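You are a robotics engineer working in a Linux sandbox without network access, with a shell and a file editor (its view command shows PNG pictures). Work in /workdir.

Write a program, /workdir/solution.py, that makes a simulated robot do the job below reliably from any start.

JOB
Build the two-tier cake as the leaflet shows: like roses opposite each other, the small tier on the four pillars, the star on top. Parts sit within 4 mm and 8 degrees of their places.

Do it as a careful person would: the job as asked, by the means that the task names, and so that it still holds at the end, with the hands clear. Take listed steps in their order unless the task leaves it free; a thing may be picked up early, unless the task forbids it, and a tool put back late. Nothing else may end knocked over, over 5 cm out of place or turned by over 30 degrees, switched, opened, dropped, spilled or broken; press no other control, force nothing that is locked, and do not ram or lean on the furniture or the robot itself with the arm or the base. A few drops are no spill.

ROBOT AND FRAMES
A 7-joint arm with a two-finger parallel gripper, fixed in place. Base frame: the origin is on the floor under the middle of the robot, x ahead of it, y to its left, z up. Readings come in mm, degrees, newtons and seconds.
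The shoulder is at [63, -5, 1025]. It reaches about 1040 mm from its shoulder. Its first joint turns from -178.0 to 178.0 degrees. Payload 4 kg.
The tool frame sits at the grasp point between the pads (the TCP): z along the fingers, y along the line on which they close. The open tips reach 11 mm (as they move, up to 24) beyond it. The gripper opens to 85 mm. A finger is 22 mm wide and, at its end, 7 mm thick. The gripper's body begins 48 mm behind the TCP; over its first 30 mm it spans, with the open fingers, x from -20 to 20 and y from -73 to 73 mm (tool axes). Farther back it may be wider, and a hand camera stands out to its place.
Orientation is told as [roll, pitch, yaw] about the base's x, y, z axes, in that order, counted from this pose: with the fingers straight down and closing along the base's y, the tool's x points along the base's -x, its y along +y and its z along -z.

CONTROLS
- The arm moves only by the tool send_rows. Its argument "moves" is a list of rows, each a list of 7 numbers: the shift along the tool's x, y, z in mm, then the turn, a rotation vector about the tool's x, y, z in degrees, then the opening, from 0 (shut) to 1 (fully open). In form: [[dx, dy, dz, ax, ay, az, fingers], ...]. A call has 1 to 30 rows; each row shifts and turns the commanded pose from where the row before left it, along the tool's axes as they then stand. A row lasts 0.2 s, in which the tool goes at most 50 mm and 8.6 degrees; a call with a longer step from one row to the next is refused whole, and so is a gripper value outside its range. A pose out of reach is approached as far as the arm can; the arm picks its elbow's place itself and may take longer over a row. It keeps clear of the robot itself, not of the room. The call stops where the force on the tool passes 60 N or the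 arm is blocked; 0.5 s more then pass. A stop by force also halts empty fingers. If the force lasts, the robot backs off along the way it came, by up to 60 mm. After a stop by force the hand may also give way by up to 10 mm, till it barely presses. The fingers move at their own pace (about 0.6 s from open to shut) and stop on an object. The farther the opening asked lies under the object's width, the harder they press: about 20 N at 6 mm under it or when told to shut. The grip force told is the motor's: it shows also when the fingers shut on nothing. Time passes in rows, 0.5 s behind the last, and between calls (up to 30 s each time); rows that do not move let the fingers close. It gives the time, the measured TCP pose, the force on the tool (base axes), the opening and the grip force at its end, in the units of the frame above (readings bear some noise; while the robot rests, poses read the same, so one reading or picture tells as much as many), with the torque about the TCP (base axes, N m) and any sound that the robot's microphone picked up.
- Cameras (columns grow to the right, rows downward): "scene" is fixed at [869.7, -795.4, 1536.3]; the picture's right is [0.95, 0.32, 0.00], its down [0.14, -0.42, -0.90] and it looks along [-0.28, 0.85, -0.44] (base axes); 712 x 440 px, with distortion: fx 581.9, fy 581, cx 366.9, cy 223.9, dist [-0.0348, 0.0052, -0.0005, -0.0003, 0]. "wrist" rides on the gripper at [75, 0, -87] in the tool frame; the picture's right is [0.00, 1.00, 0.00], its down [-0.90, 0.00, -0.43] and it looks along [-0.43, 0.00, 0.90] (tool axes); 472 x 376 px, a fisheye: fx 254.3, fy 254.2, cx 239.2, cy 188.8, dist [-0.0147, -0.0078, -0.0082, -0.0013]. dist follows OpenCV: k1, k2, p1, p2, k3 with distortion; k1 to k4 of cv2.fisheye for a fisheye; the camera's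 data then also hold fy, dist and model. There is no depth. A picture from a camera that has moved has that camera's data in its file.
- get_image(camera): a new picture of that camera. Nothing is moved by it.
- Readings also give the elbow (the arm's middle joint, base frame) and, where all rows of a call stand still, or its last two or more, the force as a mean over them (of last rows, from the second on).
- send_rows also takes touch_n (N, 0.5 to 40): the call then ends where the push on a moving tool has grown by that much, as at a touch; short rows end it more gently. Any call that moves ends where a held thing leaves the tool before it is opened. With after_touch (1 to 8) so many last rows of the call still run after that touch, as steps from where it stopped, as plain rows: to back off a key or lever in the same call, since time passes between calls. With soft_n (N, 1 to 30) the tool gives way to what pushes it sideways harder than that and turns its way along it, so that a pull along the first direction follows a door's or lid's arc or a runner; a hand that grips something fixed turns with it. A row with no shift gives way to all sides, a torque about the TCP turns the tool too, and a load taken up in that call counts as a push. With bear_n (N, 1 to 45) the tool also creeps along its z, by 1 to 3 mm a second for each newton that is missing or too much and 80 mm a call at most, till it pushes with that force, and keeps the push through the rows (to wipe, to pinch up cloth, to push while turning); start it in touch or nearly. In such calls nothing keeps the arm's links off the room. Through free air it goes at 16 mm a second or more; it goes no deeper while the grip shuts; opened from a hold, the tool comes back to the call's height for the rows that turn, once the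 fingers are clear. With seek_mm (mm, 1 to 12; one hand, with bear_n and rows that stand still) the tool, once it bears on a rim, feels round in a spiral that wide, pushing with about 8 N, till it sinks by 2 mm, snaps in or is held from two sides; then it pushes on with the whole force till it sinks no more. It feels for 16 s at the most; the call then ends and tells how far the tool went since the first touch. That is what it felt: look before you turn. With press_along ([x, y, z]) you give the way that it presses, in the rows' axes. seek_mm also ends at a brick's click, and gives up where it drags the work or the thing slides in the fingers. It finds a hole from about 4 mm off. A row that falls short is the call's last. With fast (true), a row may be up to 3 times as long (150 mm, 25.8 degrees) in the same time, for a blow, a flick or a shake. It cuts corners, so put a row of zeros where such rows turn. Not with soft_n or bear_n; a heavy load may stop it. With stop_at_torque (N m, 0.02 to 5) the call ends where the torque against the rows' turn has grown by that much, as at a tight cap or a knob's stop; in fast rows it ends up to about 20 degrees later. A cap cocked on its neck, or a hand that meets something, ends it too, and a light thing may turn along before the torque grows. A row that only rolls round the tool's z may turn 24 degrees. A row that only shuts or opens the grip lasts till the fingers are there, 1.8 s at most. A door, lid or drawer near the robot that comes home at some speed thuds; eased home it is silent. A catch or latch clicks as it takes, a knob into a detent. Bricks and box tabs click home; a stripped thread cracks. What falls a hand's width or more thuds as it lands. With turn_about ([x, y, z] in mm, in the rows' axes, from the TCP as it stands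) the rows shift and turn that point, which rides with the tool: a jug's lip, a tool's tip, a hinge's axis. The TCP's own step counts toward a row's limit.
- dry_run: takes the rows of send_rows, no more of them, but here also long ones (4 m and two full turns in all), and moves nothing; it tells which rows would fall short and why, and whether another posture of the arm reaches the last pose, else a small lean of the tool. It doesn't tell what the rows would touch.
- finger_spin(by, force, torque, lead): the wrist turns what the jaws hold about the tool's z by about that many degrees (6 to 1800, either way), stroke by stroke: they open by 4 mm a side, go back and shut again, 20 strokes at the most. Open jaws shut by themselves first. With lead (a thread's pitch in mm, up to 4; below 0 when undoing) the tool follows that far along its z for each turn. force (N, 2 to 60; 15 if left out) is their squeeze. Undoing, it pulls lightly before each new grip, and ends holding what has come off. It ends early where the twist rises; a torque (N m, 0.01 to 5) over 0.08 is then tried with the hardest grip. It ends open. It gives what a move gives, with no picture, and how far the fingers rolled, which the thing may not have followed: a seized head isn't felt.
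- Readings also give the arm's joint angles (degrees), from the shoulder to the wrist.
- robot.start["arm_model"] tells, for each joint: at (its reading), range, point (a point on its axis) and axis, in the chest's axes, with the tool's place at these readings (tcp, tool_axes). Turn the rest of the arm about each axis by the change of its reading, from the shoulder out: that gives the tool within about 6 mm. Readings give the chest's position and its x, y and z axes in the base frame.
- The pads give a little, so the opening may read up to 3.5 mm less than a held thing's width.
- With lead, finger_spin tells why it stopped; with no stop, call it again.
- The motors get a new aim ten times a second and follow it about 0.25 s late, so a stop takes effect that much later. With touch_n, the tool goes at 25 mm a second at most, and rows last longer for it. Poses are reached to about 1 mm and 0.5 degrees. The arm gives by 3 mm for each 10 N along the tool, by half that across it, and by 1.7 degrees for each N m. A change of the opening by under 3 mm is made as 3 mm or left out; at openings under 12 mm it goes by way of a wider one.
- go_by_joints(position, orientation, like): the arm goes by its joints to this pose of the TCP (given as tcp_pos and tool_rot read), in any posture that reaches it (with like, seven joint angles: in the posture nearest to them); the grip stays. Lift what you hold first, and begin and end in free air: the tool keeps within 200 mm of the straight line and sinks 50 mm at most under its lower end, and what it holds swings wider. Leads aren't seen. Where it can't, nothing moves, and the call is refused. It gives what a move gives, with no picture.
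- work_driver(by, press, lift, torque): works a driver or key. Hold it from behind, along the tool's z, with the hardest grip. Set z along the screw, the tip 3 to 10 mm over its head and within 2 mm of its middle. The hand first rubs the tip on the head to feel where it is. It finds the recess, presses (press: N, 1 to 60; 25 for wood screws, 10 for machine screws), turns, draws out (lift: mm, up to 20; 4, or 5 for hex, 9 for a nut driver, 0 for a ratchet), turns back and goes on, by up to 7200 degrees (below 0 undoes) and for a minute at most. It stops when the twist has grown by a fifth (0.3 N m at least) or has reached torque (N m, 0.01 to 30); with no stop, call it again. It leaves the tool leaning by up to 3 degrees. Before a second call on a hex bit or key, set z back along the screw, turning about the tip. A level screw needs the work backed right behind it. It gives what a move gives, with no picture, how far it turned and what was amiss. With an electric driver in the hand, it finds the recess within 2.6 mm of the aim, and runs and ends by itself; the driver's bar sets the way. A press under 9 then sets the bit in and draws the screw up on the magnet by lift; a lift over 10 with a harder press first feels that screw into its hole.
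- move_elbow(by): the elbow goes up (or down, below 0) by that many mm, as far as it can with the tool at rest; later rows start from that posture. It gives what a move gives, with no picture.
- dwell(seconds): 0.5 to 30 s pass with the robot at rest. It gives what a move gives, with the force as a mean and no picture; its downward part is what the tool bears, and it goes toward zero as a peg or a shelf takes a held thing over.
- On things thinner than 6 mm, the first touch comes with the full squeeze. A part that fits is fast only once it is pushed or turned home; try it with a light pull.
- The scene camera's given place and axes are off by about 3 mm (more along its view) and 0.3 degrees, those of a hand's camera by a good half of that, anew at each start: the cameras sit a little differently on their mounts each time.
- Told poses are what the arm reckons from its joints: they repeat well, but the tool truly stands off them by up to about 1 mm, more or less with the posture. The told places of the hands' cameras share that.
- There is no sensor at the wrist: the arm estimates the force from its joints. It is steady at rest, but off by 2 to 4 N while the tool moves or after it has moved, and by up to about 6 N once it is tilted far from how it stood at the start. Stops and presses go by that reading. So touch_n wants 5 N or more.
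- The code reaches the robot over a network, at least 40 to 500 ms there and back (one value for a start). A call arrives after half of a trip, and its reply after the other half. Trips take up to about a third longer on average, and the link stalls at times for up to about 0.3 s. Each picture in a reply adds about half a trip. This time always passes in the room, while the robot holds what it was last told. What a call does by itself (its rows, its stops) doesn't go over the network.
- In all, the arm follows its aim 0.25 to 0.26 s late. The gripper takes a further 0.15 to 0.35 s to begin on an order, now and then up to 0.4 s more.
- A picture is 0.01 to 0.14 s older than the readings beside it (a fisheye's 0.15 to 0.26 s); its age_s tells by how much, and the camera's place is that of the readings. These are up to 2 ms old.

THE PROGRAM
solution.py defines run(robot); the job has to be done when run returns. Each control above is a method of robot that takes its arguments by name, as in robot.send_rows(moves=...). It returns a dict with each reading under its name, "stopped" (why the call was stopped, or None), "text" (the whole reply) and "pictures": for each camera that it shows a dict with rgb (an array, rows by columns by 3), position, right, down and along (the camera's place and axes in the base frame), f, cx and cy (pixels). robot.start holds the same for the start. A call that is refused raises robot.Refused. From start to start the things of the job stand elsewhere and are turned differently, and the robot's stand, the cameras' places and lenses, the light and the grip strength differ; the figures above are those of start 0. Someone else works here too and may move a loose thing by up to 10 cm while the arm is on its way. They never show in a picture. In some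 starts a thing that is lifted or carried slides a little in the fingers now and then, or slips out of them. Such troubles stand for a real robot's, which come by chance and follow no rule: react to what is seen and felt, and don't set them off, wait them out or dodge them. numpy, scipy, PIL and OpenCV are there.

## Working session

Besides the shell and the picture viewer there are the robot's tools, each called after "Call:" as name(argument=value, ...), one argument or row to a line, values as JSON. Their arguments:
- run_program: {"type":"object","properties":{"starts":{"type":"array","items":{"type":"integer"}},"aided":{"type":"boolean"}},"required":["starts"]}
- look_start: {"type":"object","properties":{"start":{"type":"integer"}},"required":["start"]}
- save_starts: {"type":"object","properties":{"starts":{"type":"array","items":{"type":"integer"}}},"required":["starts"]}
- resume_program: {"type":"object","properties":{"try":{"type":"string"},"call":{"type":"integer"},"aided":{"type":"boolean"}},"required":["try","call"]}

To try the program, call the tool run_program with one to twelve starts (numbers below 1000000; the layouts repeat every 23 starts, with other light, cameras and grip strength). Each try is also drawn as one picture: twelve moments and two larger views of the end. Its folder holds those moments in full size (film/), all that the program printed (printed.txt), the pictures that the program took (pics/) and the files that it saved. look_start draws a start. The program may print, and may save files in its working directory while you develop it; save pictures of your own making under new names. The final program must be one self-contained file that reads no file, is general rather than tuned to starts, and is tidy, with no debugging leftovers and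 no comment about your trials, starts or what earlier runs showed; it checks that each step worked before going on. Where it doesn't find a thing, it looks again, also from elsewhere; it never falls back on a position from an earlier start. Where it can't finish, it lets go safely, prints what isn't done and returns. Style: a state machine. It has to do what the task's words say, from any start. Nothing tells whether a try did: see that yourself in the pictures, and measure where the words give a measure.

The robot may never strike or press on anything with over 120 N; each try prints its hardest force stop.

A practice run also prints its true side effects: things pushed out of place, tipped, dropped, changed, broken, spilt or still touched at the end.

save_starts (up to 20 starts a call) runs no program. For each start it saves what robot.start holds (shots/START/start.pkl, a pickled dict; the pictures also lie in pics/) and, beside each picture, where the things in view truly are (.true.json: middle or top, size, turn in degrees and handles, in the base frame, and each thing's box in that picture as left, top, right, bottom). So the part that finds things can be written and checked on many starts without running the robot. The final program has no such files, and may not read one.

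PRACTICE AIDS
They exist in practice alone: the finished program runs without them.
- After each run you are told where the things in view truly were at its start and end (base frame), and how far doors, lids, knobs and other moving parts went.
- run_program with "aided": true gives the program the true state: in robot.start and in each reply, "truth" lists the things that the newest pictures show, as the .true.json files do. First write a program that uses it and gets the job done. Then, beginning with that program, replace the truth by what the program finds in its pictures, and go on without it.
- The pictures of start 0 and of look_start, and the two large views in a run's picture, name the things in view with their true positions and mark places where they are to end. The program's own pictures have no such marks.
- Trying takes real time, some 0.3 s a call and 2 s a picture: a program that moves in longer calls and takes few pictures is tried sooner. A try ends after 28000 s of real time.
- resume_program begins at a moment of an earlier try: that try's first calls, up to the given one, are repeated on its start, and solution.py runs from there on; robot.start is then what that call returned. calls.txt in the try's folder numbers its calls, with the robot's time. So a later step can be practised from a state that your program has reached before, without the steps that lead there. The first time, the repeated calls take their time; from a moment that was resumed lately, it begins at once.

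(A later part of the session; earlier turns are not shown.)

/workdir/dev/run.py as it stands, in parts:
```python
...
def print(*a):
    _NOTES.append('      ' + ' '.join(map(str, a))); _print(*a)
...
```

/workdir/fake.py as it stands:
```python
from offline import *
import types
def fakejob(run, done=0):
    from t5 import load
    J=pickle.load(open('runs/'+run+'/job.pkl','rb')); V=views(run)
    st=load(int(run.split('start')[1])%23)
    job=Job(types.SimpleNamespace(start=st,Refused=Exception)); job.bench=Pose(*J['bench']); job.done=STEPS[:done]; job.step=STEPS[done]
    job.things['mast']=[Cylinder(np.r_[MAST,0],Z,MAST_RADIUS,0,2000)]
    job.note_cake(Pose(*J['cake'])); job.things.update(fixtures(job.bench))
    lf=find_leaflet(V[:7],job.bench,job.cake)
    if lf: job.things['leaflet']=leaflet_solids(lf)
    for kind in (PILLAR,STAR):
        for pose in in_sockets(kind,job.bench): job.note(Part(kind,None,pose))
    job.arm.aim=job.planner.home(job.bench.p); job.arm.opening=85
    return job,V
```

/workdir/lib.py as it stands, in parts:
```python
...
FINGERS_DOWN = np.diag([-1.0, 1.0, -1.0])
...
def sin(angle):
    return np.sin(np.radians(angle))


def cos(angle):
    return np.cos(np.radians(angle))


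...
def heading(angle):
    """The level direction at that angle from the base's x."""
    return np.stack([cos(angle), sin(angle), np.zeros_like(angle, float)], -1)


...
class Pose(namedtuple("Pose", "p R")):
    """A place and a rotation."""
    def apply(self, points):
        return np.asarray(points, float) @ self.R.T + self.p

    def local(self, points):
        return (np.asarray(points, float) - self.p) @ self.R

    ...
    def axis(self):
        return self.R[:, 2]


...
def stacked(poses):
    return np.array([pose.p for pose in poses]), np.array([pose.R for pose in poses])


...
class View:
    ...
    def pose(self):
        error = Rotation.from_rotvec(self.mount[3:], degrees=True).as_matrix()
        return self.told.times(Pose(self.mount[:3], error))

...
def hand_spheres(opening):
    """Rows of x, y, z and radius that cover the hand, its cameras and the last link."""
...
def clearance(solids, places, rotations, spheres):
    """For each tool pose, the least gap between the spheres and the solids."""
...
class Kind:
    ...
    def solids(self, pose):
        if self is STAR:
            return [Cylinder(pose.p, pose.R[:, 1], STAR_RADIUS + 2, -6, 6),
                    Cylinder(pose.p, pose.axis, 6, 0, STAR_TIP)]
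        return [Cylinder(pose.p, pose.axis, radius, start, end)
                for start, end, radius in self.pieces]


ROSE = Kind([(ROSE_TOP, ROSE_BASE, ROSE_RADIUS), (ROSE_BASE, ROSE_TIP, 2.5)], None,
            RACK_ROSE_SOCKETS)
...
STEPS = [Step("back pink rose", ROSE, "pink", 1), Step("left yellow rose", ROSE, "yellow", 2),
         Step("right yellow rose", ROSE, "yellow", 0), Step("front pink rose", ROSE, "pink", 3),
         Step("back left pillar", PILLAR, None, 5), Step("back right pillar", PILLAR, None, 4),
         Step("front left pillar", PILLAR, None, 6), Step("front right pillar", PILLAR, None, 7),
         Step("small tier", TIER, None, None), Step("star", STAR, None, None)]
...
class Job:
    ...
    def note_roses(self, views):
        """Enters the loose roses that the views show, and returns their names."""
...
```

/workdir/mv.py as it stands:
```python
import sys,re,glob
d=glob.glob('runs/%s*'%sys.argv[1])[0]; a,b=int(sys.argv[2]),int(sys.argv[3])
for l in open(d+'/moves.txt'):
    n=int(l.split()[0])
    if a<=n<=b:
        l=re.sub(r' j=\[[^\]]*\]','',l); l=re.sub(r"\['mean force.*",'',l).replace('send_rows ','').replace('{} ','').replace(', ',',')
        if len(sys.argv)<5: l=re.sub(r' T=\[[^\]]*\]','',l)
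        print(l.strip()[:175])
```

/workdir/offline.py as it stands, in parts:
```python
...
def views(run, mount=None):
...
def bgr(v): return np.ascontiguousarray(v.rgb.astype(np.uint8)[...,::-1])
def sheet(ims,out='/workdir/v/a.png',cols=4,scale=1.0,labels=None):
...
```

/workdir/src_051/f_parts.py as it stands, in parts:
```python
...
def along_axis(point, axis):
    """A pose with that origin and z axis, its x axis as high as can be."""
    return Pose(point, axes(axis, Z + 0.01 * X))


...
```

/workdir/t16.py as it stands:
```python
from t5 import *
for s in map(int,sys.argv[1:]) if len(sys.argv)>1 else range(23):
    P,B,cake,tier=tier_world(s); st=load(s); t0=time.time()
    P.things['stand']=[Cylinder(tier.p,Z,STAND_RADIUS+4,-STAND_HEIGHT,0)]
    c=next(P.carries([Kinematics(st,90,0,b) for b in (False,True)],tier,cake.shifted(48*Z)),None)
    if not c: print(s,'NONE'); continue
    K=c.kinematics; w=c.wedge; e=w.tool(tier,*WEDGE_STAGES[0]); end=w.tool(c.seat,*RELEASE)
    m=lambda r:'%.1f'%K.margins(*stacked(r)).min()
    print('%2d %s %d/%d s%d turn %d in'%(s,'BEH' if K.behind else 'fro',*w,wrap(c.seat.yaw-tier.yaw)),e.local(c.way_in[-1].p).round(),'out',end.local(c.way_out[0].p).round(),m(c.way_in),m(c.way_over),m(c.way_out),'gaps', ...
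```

```bash
cd /workdir && (timeout 550 python3 t16.py 0 1 2 3 4 5 6 7 8 9 10 11 > o1.txt &  timeout 550 python3 t16.py 12 13 14 15 16 17 18 19 20 21 22 > o2.txt; wait); cat o1.txt o2.txt
```

```text
 0 fro 324/-19 s1 turn 4 in [ -5.   0. -35.] out [  0.   0. -35.] 12.4 8.9 27.4 gaps [15.] [7.5] t 14
 1 BEH 237/-19 s1 turn 0 in [ -5.   0. -35.] out [  0.   0. -35.] 11.6 9.4 12.6 gaps [33.] [10.9] t 10
 2 fro 318/-27 s1 turn -5 in [-11.   0. -33.] out [ -0.   0. -40.] 4.0 3.9 18.8 gaps [12.3] [8.5] t 15
 3 BEH 237/-19 s1 turn -4 in [ -5.   0. -35.] out [ -0.   0. -35.] 12.4 7.1 9.7 gaps [33.] [10.9] t 12
 4 fro 333/-11 s1 turn -2 in [ -0.   0. -35.] out [ -0.   0. -35.] 12.2 7.9 27.6 gaps [16.7] [9.5] t 12
 5 BEH 222/-36 s1 turn 6 in [-17.   0. -31.] out [  0.   0. -40.] 10.6 7.9 12.6 gaps [26.3] [10.1] t 12
 6 fro 318/-27 s1 turn 4 in [-11.   0. -33.] out [  0.   0. -40.] 6.2 4.9 22.2 gaps [8.6] [8.5] t 16
 7 fro 342/53 s1 turn 7 in [  2.   0. -45.] out [ 38.   0. -14.] 5.7 5.0 24.1 gaps [20.7] [1.6] t 14
 8 fro 339/53 s1 turn 0 in [ 18.   0. -36.] out [ 17.   0. -36.] 5.4 5.3 21.5 gaps [8.3] [3.3] t 15
 9 BEH 234/-19 s1 turn -6 in [ -5.   0. -35.] out [ -0.   0. -35.] 12.0 3.3 8.9 gaps [29.3] [7.5] t 25
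10 fro 330/-19 s1 turn 1 in [ -5.   0. -35.] out [ -0.   0. -35.] 5.7 4.3 25.4 gaps [12.4] [11.] t 14
11 BEH 228/-27 s-1 turn 2 in [ 11.   0. -33.] out [  0.   0. -40.] 12.3 7.6 8.4 gaps [27.1] [8.5] t 13
12 fro 327/-19 s1 turn 1 in [ -5.   0. -35.] out [  0.   0. -35.] 16.4 12.1 31.3 gaps [15.4] [10.9] t 16
13 fro 339/53 s1 turn 7 in [  2.   0. -45.] out [ 17.   0. -36.] 5.2 5.9 25.7 gaps [13.8] [3.3] t 12
14 BEH 228/-27 s1 turn -3 in [-11.   0. -33.] out [ -0.   0. -40.] 12.4 9.4 12.3 gaps [27.1] [8.5] t 12
15 BEH 225/36 s1 turn 13 in [  2.   0. -40.] out [ 15.   0. -32.] 4.9 3.1 6.8 gaps [24.] [10.1] t 12
16 fro 330/-11 s1 turn 3 in [  0.   0. -35.] out [  0.   0. -35.] 9.8 6.9 25.0 gaps [14.] [6.4] t 14
17 fro 279/11 s-1 turn 85 in [-52.   0. -19.] out [ 42.   0. -35.] 2.6 1.3 6.9 gaps [21.7] [6.1] t 37
18 fro 339/53 s1 turn 1 in [  2.   0. -45.] out [ 17.   0. -36.] 9.5 9.4 23.5 gaps [33.] [3.3] t 29
19 BEH 222/27 s1 turn 3 in [ 11.   0. -33.] out [  0.   0. -40.] 7.7 9.3 13.2 gaps [24.] [-6.9] t 15
20 BEH 231/-27 s1 turn 3 in [-11.   0. -33.] out [ -0.   0. -40.] 12.5 8.9 11.7 gaps [29.6] [10.5] t 13
21 fro 327/-19 s1 turn -3 in [ -5.   0. -35.] out [ -0.   0. -35.] 16.4 10.1 31.3 gaps [18.4] [10.9] t 16
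22 fro 318/-27 s1 turn -13 in [-11.   0. -33.] out [  0.   0. -40.] 6.4 4.9 20.9 gaps [13.9] [8.5] t 13
```

Call:
run_program(
  starts=[67,90,113],
)

```text
start 67: the program ran to its end; ended at 910 s after 522 calls; force stops 0; side effects: none; picture: runs/052_start67/film.png
truly, at the start (base frame, mm): large cake tier middle [482.0, 386.0, 891.0], turned -48.0 degrees; small cake tier middle [256.0, 503.0, 921.0], turned -45.0 degrees; cake pillar middle [559.0, 201.0, 920.0], turned -45.0 degrees; pink sugar rose middle [723.0, 199.0, 863.0], turned -155.0 degrees; cake pillar middle [595.0, 164.0, 920.0], turned -45.0 degrees; pink sugar rose middle [635.0, 256.0, 863.0], turned 140.0 degrees; cake pillar middle [682.0, 80.0, 920.0], turned -45.0 degrees; yellow sugar rose middle [866.0, 156.0, 863.0], turned -10.0 degrees; cake pillar middle [717.0, 42.0, 920.0], turned -45.0 degrees; yellow sugar rose middle [724.0, 124.0, 859.0], turned 47.0 degrees; star topper middle [638.0, 120.0, 904.0], turned -45.0 degrees
truly, at the end (base frame, mm): large cake tier middle [436.0, 444.0, 891.0], turned -49.0 degrees; small cake tier middle [435.0, 443.0, 1006.0], turned -49.0 degrees; cake pillar middle [441.0, 510.0, 927.0], turned -158.0 degrees; pink sugar rose middle [378.0, 392.0, 926.0], turned -105.0 degrees; cake pillar middle [501.0, 439.0, 927.0], turned 118.0 degrees; cake pillar middle [370.0, 449.0, 927.0], turned -59.0 degrees; cake pillar middle [432.0, 378.0, 927.0], turned 5.0 degrees; yellow sugar rose middle [385.0, 502.0, 926.0], turned -115.0 degrees; star topper middle [434.0, 443.0, 1034.0], turned 131.0 degrees
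back pink rose: the hole is not where it was
   call 384 stopped in row 24: the force on the tool changed by as much as was ask [] [1.6, -0.6, -0.3]
   call 385 stopped in row 3: the force on the tool changed by as much as was aske [] [-0.1, -1.3, -1.6]
   call 405 stopped in row 24: the force on the tool changed by as much as was ask [] [-1.1, -1.8, 1.5]
   call 406 stopped in row 2: the force on the tool changed by as much as was aske [] [-1.5, -0.8, 1.5]
   call 407 stopped in row 2: the force on the tool changed by as much as was aske [] [-2.1, -1.3, -1.1]
The cake is built.

start 90: the program ran to its end; ended at 1037 s after 521 calls; force stops 0; side effects: none; picture: runs/052_start90/film.png
truly, at the start (base frame, mm): large cake tier middle [482.0, 386.0, 891.0], turned -48.0 degrees; small cake tier middle [256.0, 503.0, 921.0], turned -45.0 degrees; cake pillar middle [559.0, 201.0, 920.0], turned -45.0 degrees; pink sugar rose middle [723.0, 199.0, 863.0], turned -155.0 degrees; cake pillar middle [595.0, 164.0, 920.0], turned -45.0 degrees; pink sugar rose middle [635.0, 256.0, 863.0], turned 140.0 degrees; cake pillar middle [682.0, 80.0, 920.0], turned -45.0 degrees; yellow sugar rose middle [866.0, 156.0, 863.0], turned -10.0 degrees; cake pillar middle [717.0, 42.0, 920.0], turned -45.0 degrees; yellow sugar rose middle [724.0, 124.0, 859.0], turned 47.0 degrees; star topper middle [638.0, 120.0, 904.0], turned -45.0 degrees
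truly, at the end (base frame, mm): large cake tier middle [482.0, 386.0, 891.0], turned -48.0 degrees; small cake tier middle [481.0, 386.0, 1006.0], turned -48.0 degrees; pink sugar rose middle [424.0, 334.0, 926.0], turned -159.0 degrees; cake pillar middle [548.0, 382.0, 927.0], turned -21.0 degrees; pink sugar rose middle [541.0, 438.0, 926.0], turned 73.0 degrees; cake pillar middle [415.0, 390.0, 927.0], turned 48.0 degrees; yellow sugar rose middle [533.0, 328.0, 926.0], turned 126.0 degrees; cake pillar middle [478.0, 320.0, 927.0], turned -13.0 degrees; yellow sugar rose middle [430.0, 443.0, 926.0], turned 150.0 degrees; star topper middle [483.0, 386.0, 1034.0], turned -49.0 degrees
The cake is built.

start 113: the program ran to its end; ended at 802 s after 504 calls; force stops 0; side effects: none; picture: runs/052_start113/film.png
truly, at the start (base frame, mm): large cake tier middle [482.0, 386.0, 891.0], turned -48.0 degrees; small cake tier middle [256.0, 503.0, 921.0], turned -45.0 degrees; cake pillar middle [559.0, 201.0, 920.0], turned -45.0 degrees; pink sugar rose middle [723.0, 199.0, 863.0], turned -155.0 degrees; cake pillar middle [595.0, 164.0, 920.0], turned -45.0 degrees; pink sugar rose middle [635.0, 256.0, 863.0], turned 140.0 degrees; cake pillar middle [682.0, 80.0, 920.0], turned -45.0 degrees; yellow sugar rose middle [866.0, 156.0, 863.0], turned -10.0 degrees; cake pillar middle [717.0, 42.0, 920.0], turned -45.0 degrees; yellow sugar rose middle [724.0, 124.0, 859.0], turned 47.0 degrees; star topper middle [638.0, 120.0, 904.0], turned -45.0 degrees
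truly, at the end (base frame, mm): large cake tier middle [482.0, 386.0, 891.0], turned -48.0 degrees; small cake tier middle [481.0, 386.0, 1006.0], turned -48.0 degrees; pink sugar rose middle [424.0, 334.0, 926.0], turned -162.0 degrees; cake pillar middle [548.0, 381.0, 927.0], turned -81.0 degrees; pink sugar rose middle [540.0, 438.0, 926.0], turned -88.0 degrees; cake pillar middle [416.0, 390.0, 927.0], turned -20.0 degrees; yellow sugar rose middle [533.0, 328.0, 926.0], turned 59.0 degrees; cake pillar middle [478.0, 320.0, 927.0], turned -15.0 degrees; star topper middle [482.0, 386.0, 1034.0], turned -48.0 degrees
The cake is built.
```

View /workdir/runs/052_start67/film.png

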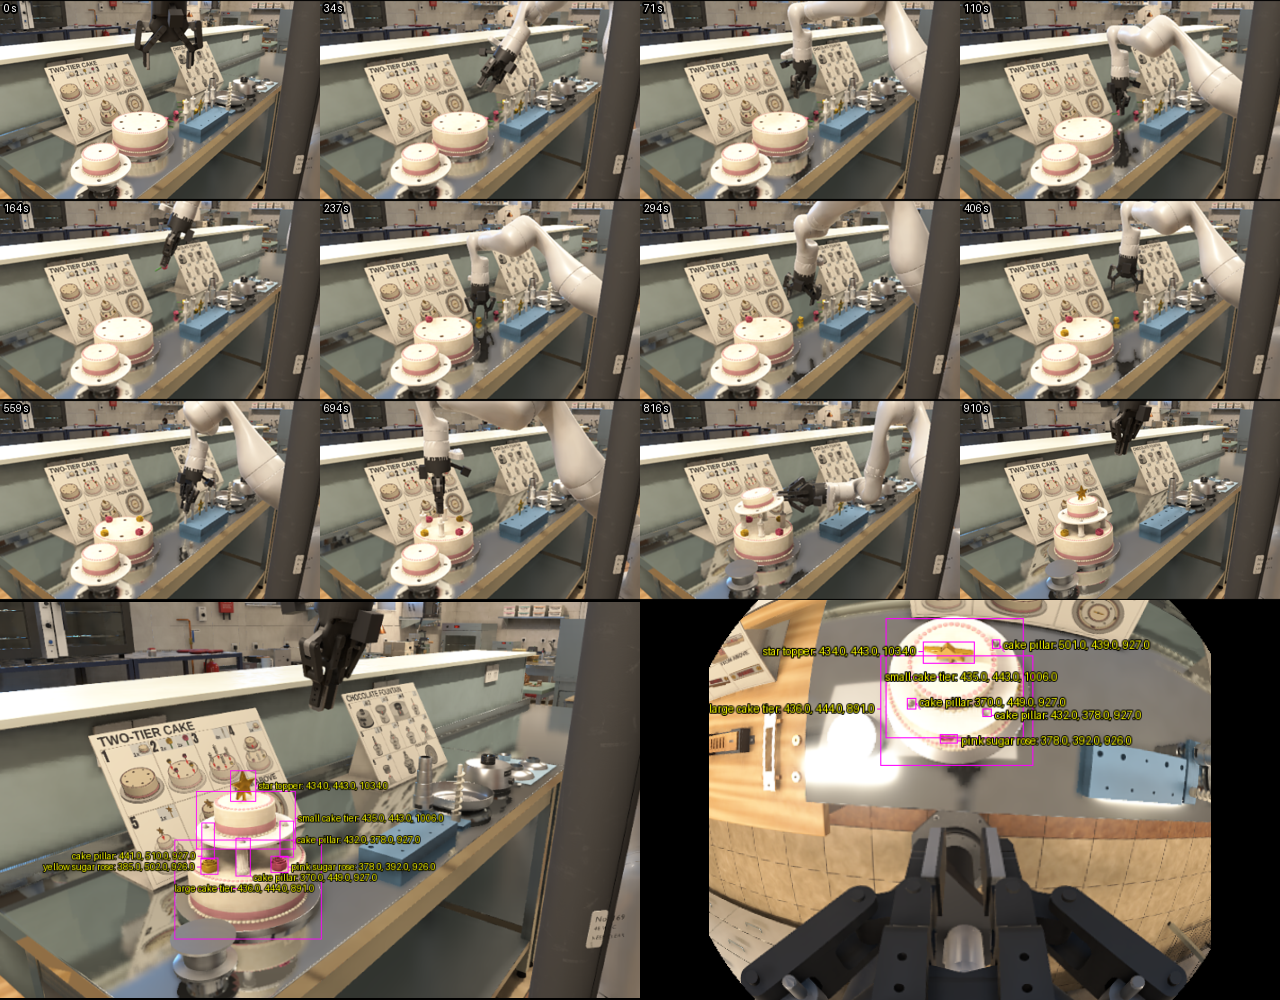

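```bash
cd /workdir; for s in 67 90 113; do echo == $s; grep -v "/choose\|/lay\|/insert\|/check\|depth\|stem\|tilt .* hole\|there\|score" runs/052_start$s/notes.txt | cut -c1-130 | head -42; done
```

```text
== 67
/survey c0 v0-12 cpu5 t66.2 
back pink rose/find c48 v12-15 cpu1 t83.2 [-98.5 108.3  13.3] tilt 89
      cost 2.7 26.0 37.0
back pink rose/pick c61 v15-16 cpu6 t104.6 hold [ 0.  0. 16.] ax [-1.0, 0.0, 0.0] w 25.7
back pink rose/find c75 v16-19 cpu1 t130.6 [-110.5  133.1   13.3] tilt 89
      cost 4.5 26.0 37.0
back pink rose/pick c88 v19-20 cpu0 t148.4 hold [-3.  0. 19.] ax [0.59, 0.0, 0.81] w 25.1
      back pink rose: the hole is not where it was
back pink rose/recover c109 v23-23 cpu0 t168.0 hold [-3.  0. 19.] ax [0.59, 0.0, 0.81] w 25.1
      seated [0.  0.  0.3]
left yellow rose/find c121 v26-29 cpu1 t203.1 [73.7 63.1 13.3] tilt 72
      cost 4.0 27 38.0
left yellow rose/pick c134 v29-30 cpu8 t227.8 hold [ 0.  0. 19.] ax [1.0, -0.0, -0.0] w 26.5
left yellow rose/find c148 v30-33 cpu1 t254.3 [-118.3  131.2   13.3] tilt 89
      cost 1.5 26.0 37.0
left yellow rose/pick c161 v33-34 cpu4 t273.2 hold [ 0.  0. 16.] ax [1.0, 0.0, 0.0] w 25.1
left yellow rose/find c175 v34-37 cpu1 t297.3 [-109.6  129.2   13.3] tilt 90
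      cost 2.6 26.0 37.0
left yellow rose/pick c188 v37-38 cpu5 t318.5 hold [-3.  0. 19.] ax [0.47, 0.0, 0.88] w 25.1
      seated [ 0.   0.  -0.1]
right yellow rose/find c208 v41-44 cpu1 t353.4 [145.1 173.5  13.3] tilt 93
      cost 3.9 26.0 37.0
right yellow rose/pick c221 v44-45 cpu10 t380.1 hold [ 0.  0. 23.] ax [1.0, 0.0, 0.0] w 25.1
right yellow rose/find c235 v45-48 cpu1 t406.0 [-124.3  140.3   13.3] tilt 90
      cost 3.7 26.0 37.0
right yellow rose/pick c248 v48-49 cpu1 t422.7 hold [-3.  0. 19.] ax [0.59, 0.0, 0.81] w 25.1
      seated [0.  0.  0.2]
front pink rose/find c271 v53-56 cpu1 t463.4 [ -8.9 119.9  13.3] tilt 90
      cost 1.7 26.0 37.0
front pink rose/pick c284 v56-57 cpu6 t483.7 hold [ 0.  0. 16.] ax [1.0, 0.0, 0.0] w 25.7
front pink rose/find c298 v57-60 cpu1 t509.2 [  1.  100.7  13.3] tilt 89
      cost 2.4 26.0 37.0
front pink rose/pick c311 v60-61 cpu1 t525.8 hold [-3.  0. 19.] ax [0.47, 0.0, 0.88] w 25.1
      seated [ 0.   0.  -0.1]
back left pillar/find c334 v65-65 cpu0 t547.9 [-112.    0.  111.] tilt 0
      cost 0.7 22.0 33.0
back left pillar/pick c335 v65-66 cpu1 t564.8 hold [0. 0. 0.] ax [0.21, 0.0, 0.98] w 21.9
      seated None
      seated again [-0.4  0.5  0.2]
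back right pillar/find c366 v71-71 cpu0 t609.0 [-60.   0. 111.] tilt 0
      cost 0.8 22.0 33.0
back right pillar/pick c367 v71-72 cpu1 t626.5 hold [0. 0. 0.] ax [0.21, 0.0, 0.98] w 21.3
== 90
/survey c0 v0-11 cpu5 t69.9 
back pink rose/find c44 v11-14 cpu1 t89.3 [-99.  108.2  13.3] tilt 89
      cost 2.7 26.0 37.0
back pink rose/pick c57 v14-15 cpu6 t113.5 hold [ 0.  0. 16.] ax [-1.0, 0.0, 0.0] w 25.9
back pink rose/find c71 v15-18 cpu1 t143.4 [-98.4 152.1  13.3] tilt 91
      cost 2.9 26.0 37.0
back pink rose/pick c84 v18-19 cpu13 t174.1 hold [ 0.  0. 20.] ax [-0.97, 0.0, 0.26] w 25.9
back pink rose/find c99 v19-22 cpu1 t209.1 [ 54.8 171.1  13.3] tilt 90
      cost 3.0 26.0 37.0
back pink rose/pick c112 v22-23 cpu1 t227.9 hold [-3.  0. 19.] ax [0.47, 0.0, 0.88] w 25.3
      seated [0. 0. 0.]
left yellow rose/find c132 v26-29 cpu1 t270.3 [73.2 62.5 13.3] tilt 72
      cost 5.1 27 38.0
left yellow rose/pick c145 v29-30 cpu9 t296.8 hold [ 0.  0. 19.] ax [-1.0, 0.0, 0.0] w 26.9
left yellow rose/find c159 v30-33 cpu1 t325.0 [-108.4  114.4   13.3] tilt 88
      cost 2.6 26.0 37.0
left yellow rose/pick c172 v33-34 cpu9 t351.0 hold [ 0.  0. 16.] ax [-1.0, 0.0, 0.0] w 25.3
left yellow rose/find c186 v34-37 cpu1 t378.6 [-111.4  130.    13.3] tilt 89
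      cost 3.9 26.0 37.0
left yellow rose/pick c199 v37-38 cpu0 t398.6 hold [-3.  0. 19.] ax [0.59, 0.0, 0.81] w 25.3
      seated [ 0.  0. -0.]
right yellow rose/find c219 v41-44 cpu1 t439.9 [144.6 173.4  13.3] tilt 90
      cost 5.1 26.0 37.0
right yellow rose/pick c232 v44-45 cpu10 t469.0 hold [ 0.  0. 23.] ax [0.97, 0.0, 0.26] w 25.3
right yellow rose/find c246 v45-48 cpu1 t497.7 [ 61.9 164.7  13.3] tilt 73
      cost 1.8 26.0 37.0
right yellow rose/pick c259 v48-49 cpu1 t515.9 hold [-3.  0. 19.] ax [0.34, 0.0, 0.94] w 25.3
      seated [ 0.   0.  -0.2]
front pink rose/find c279 v52-55 cpu1 t558.2 [ -8.6 119.8  13.3] tilt 89
      cost 3.4 26.0 37.0
front pink rose/pick c292 v55-56 cpu1 t577.5 hold [-3.  0. 19.] ax [0.47, 0.0, 0.88] w 25.9
      seated [0.  0.  0.1]
back left pillar/find c312 v59-59 cpu0 t598.9 [-112.    0.  111.] tilt 0
      cost 0.6 22.0 33.0
back left pillar/pick c313 v59-60 cpu2 t618.1 hold [0. 0. 0.] ax [0.21, 0.0, 0.98] w 22.4
      seated None
      seated again [-0.  -0.8  0.1]
back right pillar/find c344 v65-65 cpu0 t668.6 [-60.  -0. 111.] tilt 0
      cost 0.7 22.0 33.0
back right pillar/pick c345 v65-66 cpu2 t687.5 hold [0. 0. 0.] ax [0.0, 0.0, 1.0] w 22.4
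      seated [-1.1 -0.5 -2.4]
front left pillar/find c363 v68-68 cpu0 t707.3 [ 60.   0. 111.] tilt 0
== 113
/survey c0 v0-10 cpu4 t48.7 
back pink rose/find c40 v10-13 cpu1 t62.7 [-98.2 107.6  13.3] tilt 90
      cost 2.8 26.0 37.0
back pink rose/pick c53 v13-14 cpu7 t83.1 hold [ 0.  0. 16.] ax [-1.0, 0.0, 0.0] w 25.7
back pink rose/find c67 v14-17 cpu1 t106.2 [-106.8  135.7   13.3] tilt 91
      cost 2.8 26.0 37.0
back pink rose/pick c80 v17-18 cpu10 t129.6 hold [ 0.  0. 16.] ax [-1.0, 0.0, 0.0] w 25.7
back pink rose/find c94 v18-21 cpu1 t150.2 [-101.   150.2   13.3] tilt 91
      cost 3.0 26.0 37.0
back pink rose/pick c107 v21-22 cpu11 t174.4 hold [ 0.  0. 16.] ax [-1.0, 0.0, 0.0] w 25.7
back pink rose/find c121 v22-25 cpu1 t194.9 [-106.7  137.8   13.3] tilt 90
      cost 5.4 26.0 37.0
back pink rose/pick c134 v25-26 cpu0 t211.1 hold [-3.  0. 19.] ax [0.59, 0.0, 0.81] w 25.4
      seated [0.  0.  0.3]
left yellow rose/find c154 v29-32 cpu1 t242.5 [73.4 62.6 13.3] tilt 73
      cost 5.7 27 38.0
left yellow rose/pick c167 v32-33 cpu12 t269.5 hold [ 0.  0. 19.] ax [1.0, -0.0, -0.0] w 26.9
left yellow rose/find c181 v33-36 cpu1 t293.0 [-108.   123.5   13.3] tilt 89
      cost 2.8 26.0 37.0
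left yellow rose/pick c194 v36-37 cpu9 t316.0 hold [ 0.  0. 16.] ax [1.0, 0.0, 0.0] w 25.0
left yellow rose/find c208 v37-40 cpu1 t339.0 [-110.7  129.3   13.3] tilt 90
      cost 4.1 26.0 37.0
left yellow rose/pick c221 v40-41 cpu0 t352.0 hold [-3.  0. 19.] ax [0.59, 0.0, 0.81] w 25.4
      seated [0.  0.  0.3]
right yellow rose/find c241 v44-47 cpu1 t384.2 [145.5 173.1  13.3] tilt 90
      cost 5.5 26.0 37.0
right yellow rose/pick c254 v47-48 cpu9 t408.1 hold [ 0.  0. 23.] ax [1.0, 0.0, 0.0] w 25.7
right yellow rose/find c268 v48-51 cpu1 t431.8 [-112.1  126.6   13.3] tilt 90
      cost 4.0 26.0 37.0
right yellow rose/pick c281 v51-52 cpu0 t445.0 hold [-3.  0. 19.] ax [0.59, 0.0, 0.81] w 26.1
      seated [0.  0.  0.3]
front pink rose/find c301 v55-58 cpu1 t479.3 [ -8.1 119.3  13.3] tilt 89
      cost 3.4 26.0 37.0
front pink rose/pick c314 v58-59 cpu1 t495.3 hold [-3.  0. 19.] ax [0.47, 0.0, 0.88] w 26.1
      seated [0.  0.  0.1]
back left pillar/find c334 v62-62 cpu0 t512.2 [-112.    0.  111.] tilt 0
      cost 0.6 22.0 33.0
back left pillar/pick c335 v62-63 cpu2 t527.5 hold [0. 0. 0.] ax [0.21, 0.0, 0.98] w 21.8
      seated [ 0.9 -0.2 -0.3]
back right pillar/find c354 v65-65 cpu0 t549.6 [-60.   0. 111.] tilt 0
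      cost 0.6 22.0 33.0
back right pillar/pick c355 v65-66 cpu2 t565.2 hold [0. 0. 0.] ax [0.0, 0.0, 1.0] w 21.8
```

```bash
cd /workdir && python3 mv.py 052_start67 48 75; python3 - <<'E'
from offline import *
V=views('052_start67'); W=views('051_start67')
sheet([bgr(V[i]) for i in (11,12,14,15,16,17)]+[bgr(W[i]) for i in (9,10,14,16,18,19)],cols=3,scale=0.85,labels=['052 %d t%s'%(i,V[i].last['time_s']) for i in (11,12,14,15,16,17)]+['051 %d t%s'%(i,W[i].last['time_s']) for i in (9,10,14,16,18,19)])
E
```

```text
49 n=1 t=67.8 p=[266.6,440.1,1049.6] r=[0.1,11.6,-90.2] F=[0.4,-0.8,-0.4] w=85.3 g=0.1 None
51 n=13 t=71.4 p=[628.1,286.5,999.6] r=[10.6,6.4,-125.9] F=[0.3,1.0,-0.1] w=85.3 g=0.2 None ["joints allow a turn about the tool's z of: [230.0,-160.0]"]
52 dwell n=0 {'seconds': 0.5} t=72.7 p=[627.9,286.6,999.5] r=[10.6,6.4,-125.9] F=[0.2,1.0,-0.2] w=85.3 g=0.1 None
55 n=18 t=77.7 p=[566.8,291.8,993.1] r=[-19.1,16.3,126.1] F=[0.5,0.8,0.3] w=85.3 g=0.1 None ["joints allow a turn about the tool's z of: [140.0,-290.0]"]
56 dwell n=0 {'seconds': 0.5} t=79.0 p=[567.0,291.7,993.3] r=[-19.1,16.3,126.1] F=[0.5,0.7,0.4] w=85.3 g=0.1 None
59 n=8 t=82.0 p=[652.3,259.6,1001.5] r=[-1.7,3.8,149.2] F=[0.4,-0.5,-0.4] w=85.3 g=0.2 None ["joints allow a turn about the tool's z of: [140.0,-230.0]"]
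60 dwell n=0 {'seconds': 0.5} t=83.2 p=[652.3,259.6,1001.4] r=[-1.7,3.7,149.2] F=[0.3,-0.5,-0.3] w=85.3 g=0.0 None
62 n=1 t=91.6 p=[652.3,259.7,1001.5] r=[-1.7,3.7,149.2] F=[0.4,-0.5,-0.3] w=37.3 g=0.0 None
64 n=15 t=95.6 p=[645.9,268.0,924.4] r=[-0.5,0.4,-130.5] F=[-0.6,-0.7,-0.6] w=37.3 g=0.0 None ["joints allow a turn about the tool's z of: [220.0,-160.0]"]
65 dwell n=0 {'seconds': 0.5} t=96.9 p=[645.7,268.1,924.4] r=[-0.5,0.4,-130.5] F=[-0.6,-0.8,-0.6] w=37.3 g=0.1 None
67 n=11 {'touch_n': 8} t=100.2 p=[645.5,268.4,878.9] r=[-0.6,0.3,-130.5] F=[1.4,-0.3,2.5] w=37.3 g=0.0 None ["joints allow a turn about the tool's z of: [230.0,-160.0]"]
68 n=1 t=101.5 p=[645.6,268.3,879.2] r=[-0.5,0.4,-130.0] F=[0.4,0.2,1.5] w=25.7 g=31.9 None
69 n=1 t=102.5 p=[645.6,268.3,879.2] r=[-0.5,0.4,-130.0] F=[0.5,0.1,1.6] w=25.7 g=32.0 None
70 n=7 t=104.6 p=[645.4,268.2,924.2] r=[-0.5,0.4,-130.0] F=[-2.2,-0.9,-0.5] w=25.7 g=32.4 None ["joints allow a turn about the tool's z of: [220.0,-160.0]"]
72 n=19 t=109.9 p=[652.5,292.2,911.0] r=[-0.1,-0.1,112.3] F=[-0.1,-0.3,0.3] w=25.7 g=32.4 None ["joints allow a turn about the tool's z of: [100.0,-270.0]"]
73 n=8 {'touch_n': 6} t=112.2 p=[652.3,293.3,879.7] r=[-0.1,-0.1,112.3] F=[-0.9,-0.3,2.3] w=25.7 g=32.0 None ["joints allow a turn about the tool's z of: [100.0,-280.0]"]
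74 n=1 t=113.6 p=[652.4,293.1,879.8] r=[-0.2,-0.1,112.3] F=[-1.1,-0.3,2.3] w=37.3 g=0.0 None
75 n=6 t=115.5 p=[652.6,292.0,925.3] r=[-0.2,-0.1,112.3] F=[-0.5,-1.2,-0.9] w=37.3 g=0.0 None ["joints allow a turn about the tool's z of: [100.0,-270.0]"]
```

View /workdir/v/a.png

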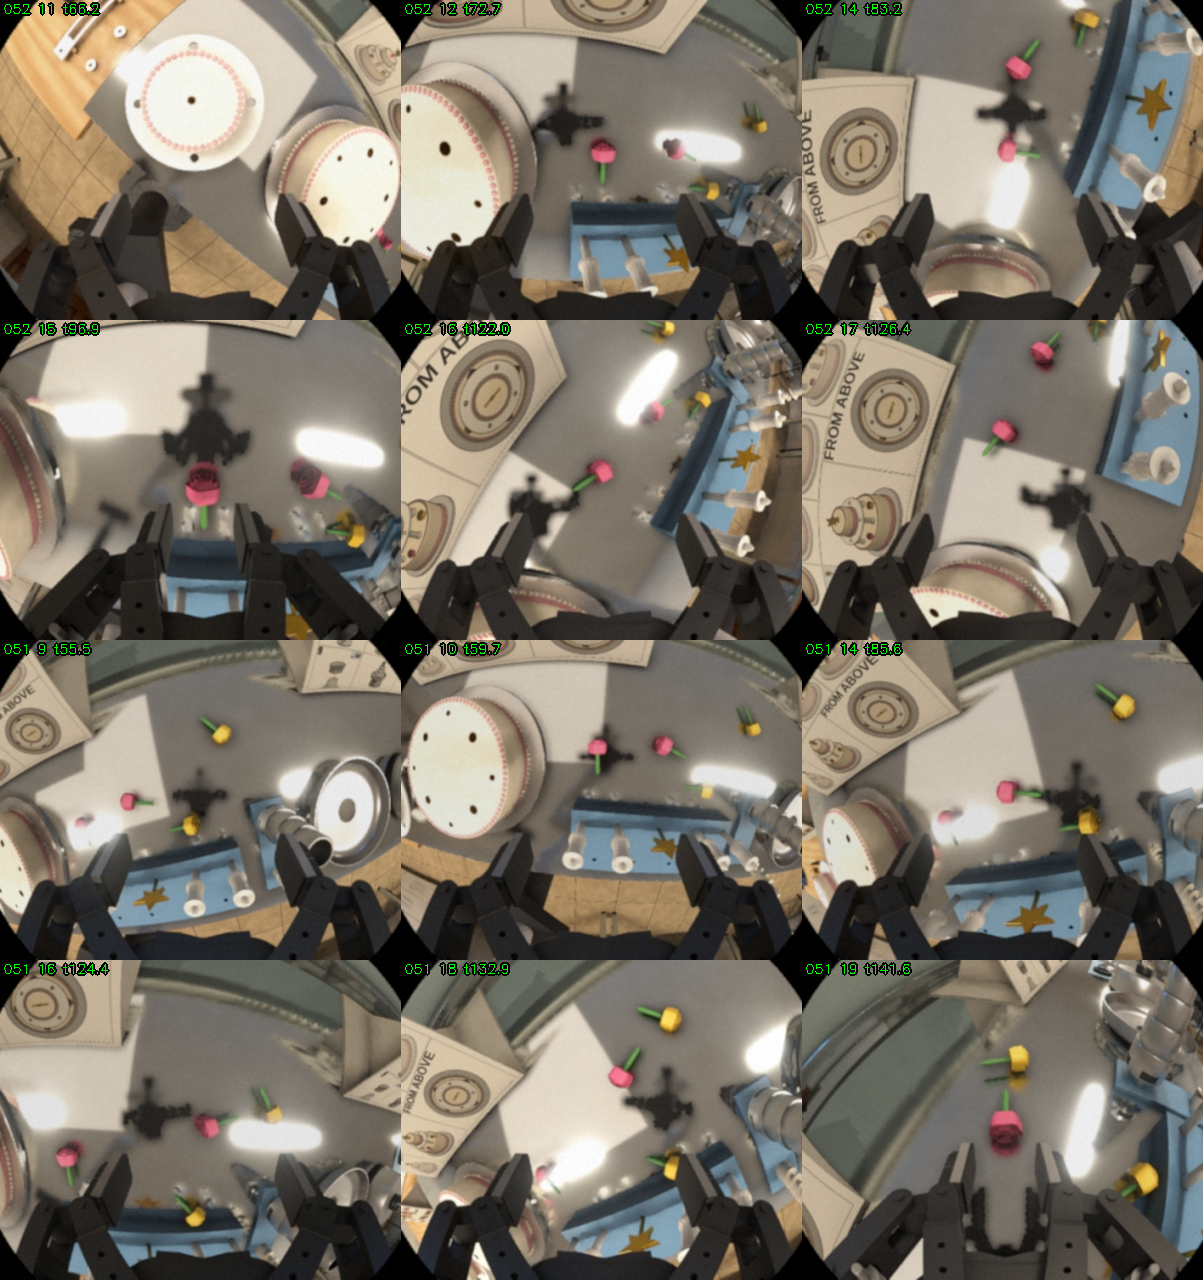

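```bash
cd /workdir && cat > t54.py <<'E'
from fake import *
import re
for run,a,b in (('051_start67',61,76),('046_start21',57,72)):
    job,V=fakejob(run,0); B=job.bench
    r=along_axis(B.apply([73.5,63,13.3]),heading(np.float64(-178-45))*sin(72)-Z*cos(72))
    for l in open('runs/%s/moves.txt'%run):
        n=int(l.split()[0])
        if a<=n<=b:
            p=eval(re.search(r' p=(\[.*?\])',l)[1]); rr=eval(re.search(r' r=(\[.*?\])',l)[1]); w=float(re.search(r' w=(\S+)',l)[1])
            T=Pose(np.array(p),Rotation.from_euler('xyz',rr,degrees=True).as_matrix()@FINGERS_DOWN)
            print(n,B.local(T.p).round(),(T.axis@B.R).round(2).tolist(),(T.R[:,0]@B.R).round(2).tolist(),w,clearance(ROSE.solids(r),*stacked([T]),hand_spheres(w)).round(1),re.search(r' F=(\[.*?\])',l)[1])
    near=[v for v in V[:12] if 'look_from' in v.tag]
    for vs in (V[7:11],V[12:15] if run[2]=='1' else V[11:14]):
        job.step=STEPS[0]; print([(job.parts[n].colour,B.local(job.parts[n].pose.p).round().tolist()) for n in job.note_roses(vs)],[v.tag[-25:] for v in vs])
E
python3 t54.py; sed -n '/^def find_heads/,/^def standing_rose/p' src/f_parts.py
```

```text
62 [ 25.  89. 144.] [-0.2, 0.36, -0.91] [0.36, 0.89, 0.27] 37.3 [92.1] [1.1, -0.6, 0.2]
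64 [-25. 121.  76.] [0.25, -0.01, -0.97] [-0.9, 0.36, -0.23] 37.3 [79.6] [0.6, 0.5, 1.4]
65 [-25. 121.  76.] [0.24, -0.01, -0.97] [-0.91, 0.36, -0.23] 37.3 [79.4] [0.6, 0.4, 1.4]
67 [-13. 120.  32.] [0.24, -0.01, -0.97] [-0.91, 0.36, -0.23] 37.3 [50.6] [-0.7, -0.4, 1.7]
68 [-13. 120.  33.] [0.24, -0.01, -0.97] [-0.91, 0.36, -0.23] 25.9 [52.1] [-0.8, -0.4, 1.8]
69 [-13. 120.  33.] [0.24, -0.01, -0.97] [-0.91, 0.36, -0.23] 25.9 [52.1] [-0.8, -0.5, 1.7]
70 [-25. 121.  76.] [0.24, -0.01, -0.97] [-0.91, 0.36, -0.23] 25.9 [79.3] [-2.2, 0.0, -0.4]
72 [ 43. 165.  65.] [0.24, 0.1, -0.97] [-0.89, -0.37, -0.26] 25.9 [72.5] [0.4, -0.1, -0.2]
73 [ 50. 169.  33.] [0.24, 0.1, -0.97] [-0.89, -0.37, -0.26] 25.9 [57.5] [-0.9, 0.5, 1.4]
74 [ 50. 169.  34.] [0.24, 0.1, -0.97] [-0.89, -0.37, -0.26] 37.5 [53.6] [-1.0, 0.4, 1.5]
75 [ 39. 164.  77.] [0.24, 0.1, -0.97] [-0.89, -0.37, -0.26] 37.5 [73.8] [-1.2, 0.1, -0.4]
76 [ 39. 164.  77.] [0.24, 0.1, -0.97] [-0.89, -0.37, -0.26] 85.3 [62.7] [-1.2, 0.1, -0.4]
[('pink', [-10.0, 120.0, 13.0]), ('yellow', [74.0, 64.0, 13.0]), ('yellow', [145.0, 174.0, 13.0])] ['g/survey/look_from', 'g/survey/look_from', 'g/survey/look_from', 'g/survey/look_from']
[('pink', [-9.0, 120.0, 13.0]), ('pink', [-98.0, 109.0, 13.0]), ('yellow', [145.0, 173.0, 13.0]), ('yellow', [73.0, 62.0, 13.0])] ['find/look_round/look_from', 'find/look_round/look_from', 'find/look_round/look_from']
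58 [ 27.  87. 143.] [-0.21, 0.35, -0.91] [0.36, 0.89, 0.26] 37.5 [90.7] [-0.5, -0.7, -1.1]
60 [-25. 121.  75.] [0.26, -0.02, -0.96] [-0.9, 0.36, -0.25] 37.5 [78.7] [-0.6, 0.2, -1.0]
61 [-25. 121.  75.] [0.26, -0.02, -0.96] [-0.9, 0.36, -0.25] 37.5 [78.6] [-0.6, 0.3, -1.0]
63 [-13. 120.  31.] [0.26, -0.02, -0.96] [-0.9, 0.36, -0.25] 37.5 [49.8] [-0.1, 0.6, -1.2]
64 [-13. 120.  31.] [0.26, -0.02, -0.96] [-0.9, 0.36, -0.25] 25.5 [51.5] [-0.2, 0.5, -1.1]
65 [-13. 120.  31.] [0.26, -0.02, -0.96] [-0.9, 0.36, -0.25] 25.5 [51.5] [-0.3, 0.5, -1.1]
66 [-26. 121.  75.] [0.26, -0.02, -0.96] [-0.9, 0.36, -0.25] 25.5 [79.4] [-0.8, -0.7, -1.5]
68 [ 43. 164.  63.] [0.24, 0.1, -0.97] [-0.89, -0.37, -0.26] 25.5 [71.3] [-0.3, -0.2, -1.6]
69 [ 51. 167.  32.] [0.24, 0.1, -0.97] [-0.89, -0.37, -0.26] 25.5 [56.] [-0.9, 0.5, -1.0]
70 [ 51. 167.  32.] [0.24, 0.1, -0.97] [-0.89, -0.37, -0.26] 37.2 [51.8] [-0.9, 0.6, -1.0]
71 [ 39. 163.  76.] [0.24, 0.1, -0.97] [-0.89, -0.37, -0.26] 37.2 [72.8] [-0.4, 0.0, -1.9]
72 [ 40. 163.  76.] [0.24, 0.1, -0.97] [-0.89, -0.37, -0.26] 85.2 [61.1] [-0.3, 0.0, -1.9]
[('pink', [-9.0, 120.0, 13.0]), ('yellow', [74.0, 63.0, 13.0]), ('yellow', [145.0, 174.0, 13.0])] ['g/survey/look_from', 'g/survey/look_from', 'g/survey/look_from', 'g/survey/look_from']
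[('pink', [-8.0, 120.0, 13.0]), ('pink', [-98.0, 109.0, 13.0]), ('yellow', [146.0, 174.0, 13.0]), ('yellow', [74.0, 63.0, 13.0])] ['find/look_round/look_from', 'find/look_round/look_from', 'find/look_round/look_from']
def find_heads(views, colour, plausible):
    """The places of the rose heads of that colour, the best seen first.

    plausible(place, slack) tells whether a head could be that near to the place."""
    sights = [(view, head_rays(view, colour)) for view in views]
    tried, heads = [], []
    for (one, rays_one), (other, rays_other) in itertools.combinations(sights, 2):
        for rays in itertools.product(rays_one, rays_other):
            point, miss = intersect([one.eye, other.eye], rays)
            if miss > 5 or not plausible(point, 25.0) or any(length(point - p) < 9 for p in tried):
                continue
            tried.append(point)
            found = locate_head(views, colour, point)
            if found and plausible(found[0], 2.0):
                heads.append(found)
                tried.append(found[0])
    result = []
    for place, _ in sorted(heads, key=lambda head: -len(head[1])):
        if all(length(place - other) > 18 for other in result):
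            result.append(place)
    return result


def stem_axis(views, head, allowed):
    """The allowed direction from the head's middle to the stem's tip; None if no stem shows."""
    along = np.arange(14.0, ROSE_TIP + 8, 2.0)
    weights = np.where(along < ROSE_TIP - 3, 1.0, np.where(along > ROSE_TIP + 1, -1.5, 0.0))
    greens = [cv2.GaussianBlur(tint(view, "green"), (0, 0), 1.2 * view.scale(head))
              for view in views]

    def scores(directions):
        points = head + directions[:, None] * along[:, None]
        total = sum(view.sample(green, points) @ weights / (weights > 0).sum()
                    for view, green in zip(views, greens))
        return np.where(allowed(directions), total / len(views), -99)

    rises = np.linspace(-1, 1, 2000)
    directions = heading(np.arange(2000) * 137.508) * np.sqrt(1 - rises ** 2)[:, None] \
        + rises[:, None] * Z
    best = directions[scores(directions).argmax()]
    grid = flat(list(itertools.product(np.linspace(-0.12, 0.12, 17), repeat=2)))
    directions = unit(best + grid @ axes(best, np.array([0.6, 0.8, 0.1])).T)
    values = scores(directions)
    return directions[values.argmax()] if values.max() > 4 else None


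def stem_marks(view, rose):
    """Lines of sight to the stem's middle near the guess, and to its tip (or None)."""
    sight = unit(rose.p - view.eye)
    slant = length(np.cross(sight, rose.axis))
    across, green = unit(np.cross(sight, rose.axis)), tint(view, "green")
    clear = (ROSE_RADIUS + 3) / max(slant, 0.01) if dot(sight, rose.axis) > -0.3 else 17.0
    offsets, marks, levels = np.arange(-8, 8.1, 0.4), [], []
    for along in np.arange(clear, ROSE_TIP - 3, 2.0):
        points = rose.p + along * rose.axis + offsets[:, None] * across
        amount = view.sample(green, points)
        labels = ndimage.label(amount > 0.6 * amount.max())[0]
        run = labels == labels[amount.argmax()]
        if amount.max() > 8 and not run[0] and not run[-1] and run.sum() < 20:
            marks.append(points[run].mean(0))
            levels.append(amount.max())
    marks = [mark for mark, level in zip(marks, levels) if level > 0.5 * np.median(levels)]
    if len(marks) < 2:
        return [], None
    onward = unit(marks[-1] - marks[0]) if len(marks) > 4 else rose.axis
    points = np.mean(marks[-3:], axis=0) + np.arange(0, 24, 0.25)[:, None] * onward
    fades = view.sample(green, points) < 0.35 * np.median(levels)
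    tip = points[fades.argmax()] if fades.any() and view.sees(points[fades.argmax()]) else None
    return unit(np.array(marks) - view.eye), None if tip is None else unit(tip - view.eye)


def stem_misses(rose, eye, stem, tip):
    """How far the rose's stem and tip lie off these lines of sight, in units of their doubt."""
    if len(stem):
        yield stem @ unit(np.cross(rose.p - eye, rose.axis)) * length(rose.p - eye) / 0.5
    if tip is not None:
        yield np.cross(tip, rose.apply((ROSE_TIP - 0.5) * Z) - eye) / 0.4


def moved(part, change):
    """The part shifted by change[:3] and turned about its own axes by change[3:]."""
    swing = Rotation.from_rotvec([*change, 0][3:6], degrees=True).as_matrix()
    return Pose(part.p + change[:3], part.R @ swing)


def fit_rose(views, colour, guess, doubt):
    """The rose's pose from its head and stem; doubt is the guess's, in mm and degrees.

    Returns the pose and the number of views that show the tip."""
    rose, change = guess, np.zeros(5)
    for _ in range(3):
        sights = []
        for view in views:
            head = head_at(view, colour, rose.p + ROSE_MIDDLE * rose.axis)
            if head is not None:
                sights.append((view.eye, unit(head - view.eye), *stem_marks(view, rose)))
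        if not sights:
            return None, 0

        def misses(values):
            pose, parts = moved(guess, values), [values / doubt]
            for eye, head, stem, tip in sights:
                parts += [np.cross(head, pose.apply(ROSE_MIDDLE * Z) - eye) / 1.3,
                          *stem_misses(pose, eye, stem, tip)]
            return np.concatenate(parts)

        change = least_squares(misses, change, loss="soft_l1", f_scale=2.0).x
        rose = moved(guess, change)
    return rose, sum(tip is not None for *_, tip in sights)


def along_axis(point, axis):
    """A pose with that origin and z axis, its x axis as high as can be."""
    return Pose(point, axes(axis, Z + 0.01 * X))


def lying_rose(views, colour, head, floors):
    """The pose of the rose with that head over one of the floors; None if no stem shows."""
    axis = stem_axis(views, head, lambda ways: head[2] + ROSE_TIP * ways[:, 2] > min(floors) - 2)
    if axis is None:
        return None
    doubt = np.array([20.0, 20.0, 20.0, 30.0, 30.0])
    for floor in floors:
        if abs(head[2] - floor - ROSE_RADIUS - 1.5) < 5 and abs(axis[2]) < 0.6:
            head, doubt[2] = np.r_[head[:2], floor + ROSE_RADIUS + 0.3], 0.15
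    rose, tips = fit_rose(views, colour, along_axis(head, axis), doubt)
    return along_axis(rose.p, rose.axis) if tips else None


def stem_root(view, rose, mark):
    """The line of sight to where the stem, followed back from a mark on it, meets the head."""
    points = (view.eye + mark * length(rose.apply(25 * Z) - view.eye)
              - np.arange(0, 24, 0.25)[:, None] * rose.axis)
    amounts = view.sample(tint(view, "green"), points)
    return unit(points[(amounts < 0.4 * amounts[0]).argmax()] - view.eye)


def held_rose(view, guess):
    """The pose of the rose in the hand, from its stem alone; None if the tip does not show."""
    axis = stem_axis([view], guess.p, lambda ways: angle_between(ways, guess.axis) < 35)
    if axis is None:
        return None
    eye, rose = view.eye, Pose(guess.p, axes(axis, guess.R[:, 0]))
    stem, tip = stem_marks(view, rose)
    if tip is None:
        return None
    root = stem_root(view, rose, stem[len(stem) // 2])

    def misses(values):
        pose = moved(guess, values)
        rim = pose.apply((ROSE_BASE - 0.5) * Z) + ROSE_RADIUS * axes(pose.axis, eye - pose.p)[:, 0]
        return np.concatenate([values / [2, 2, 2, 15, 15], np.cross(root, rim - eye) / 0.5,
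                               *stem_misses(pose, eye, stem, tip)])

    return moved(guess, least_squares(misses, np.zeros(5), loss="soft_l1", f_scale=2.0).x)


def standing_rose(views, colour, seat):
```

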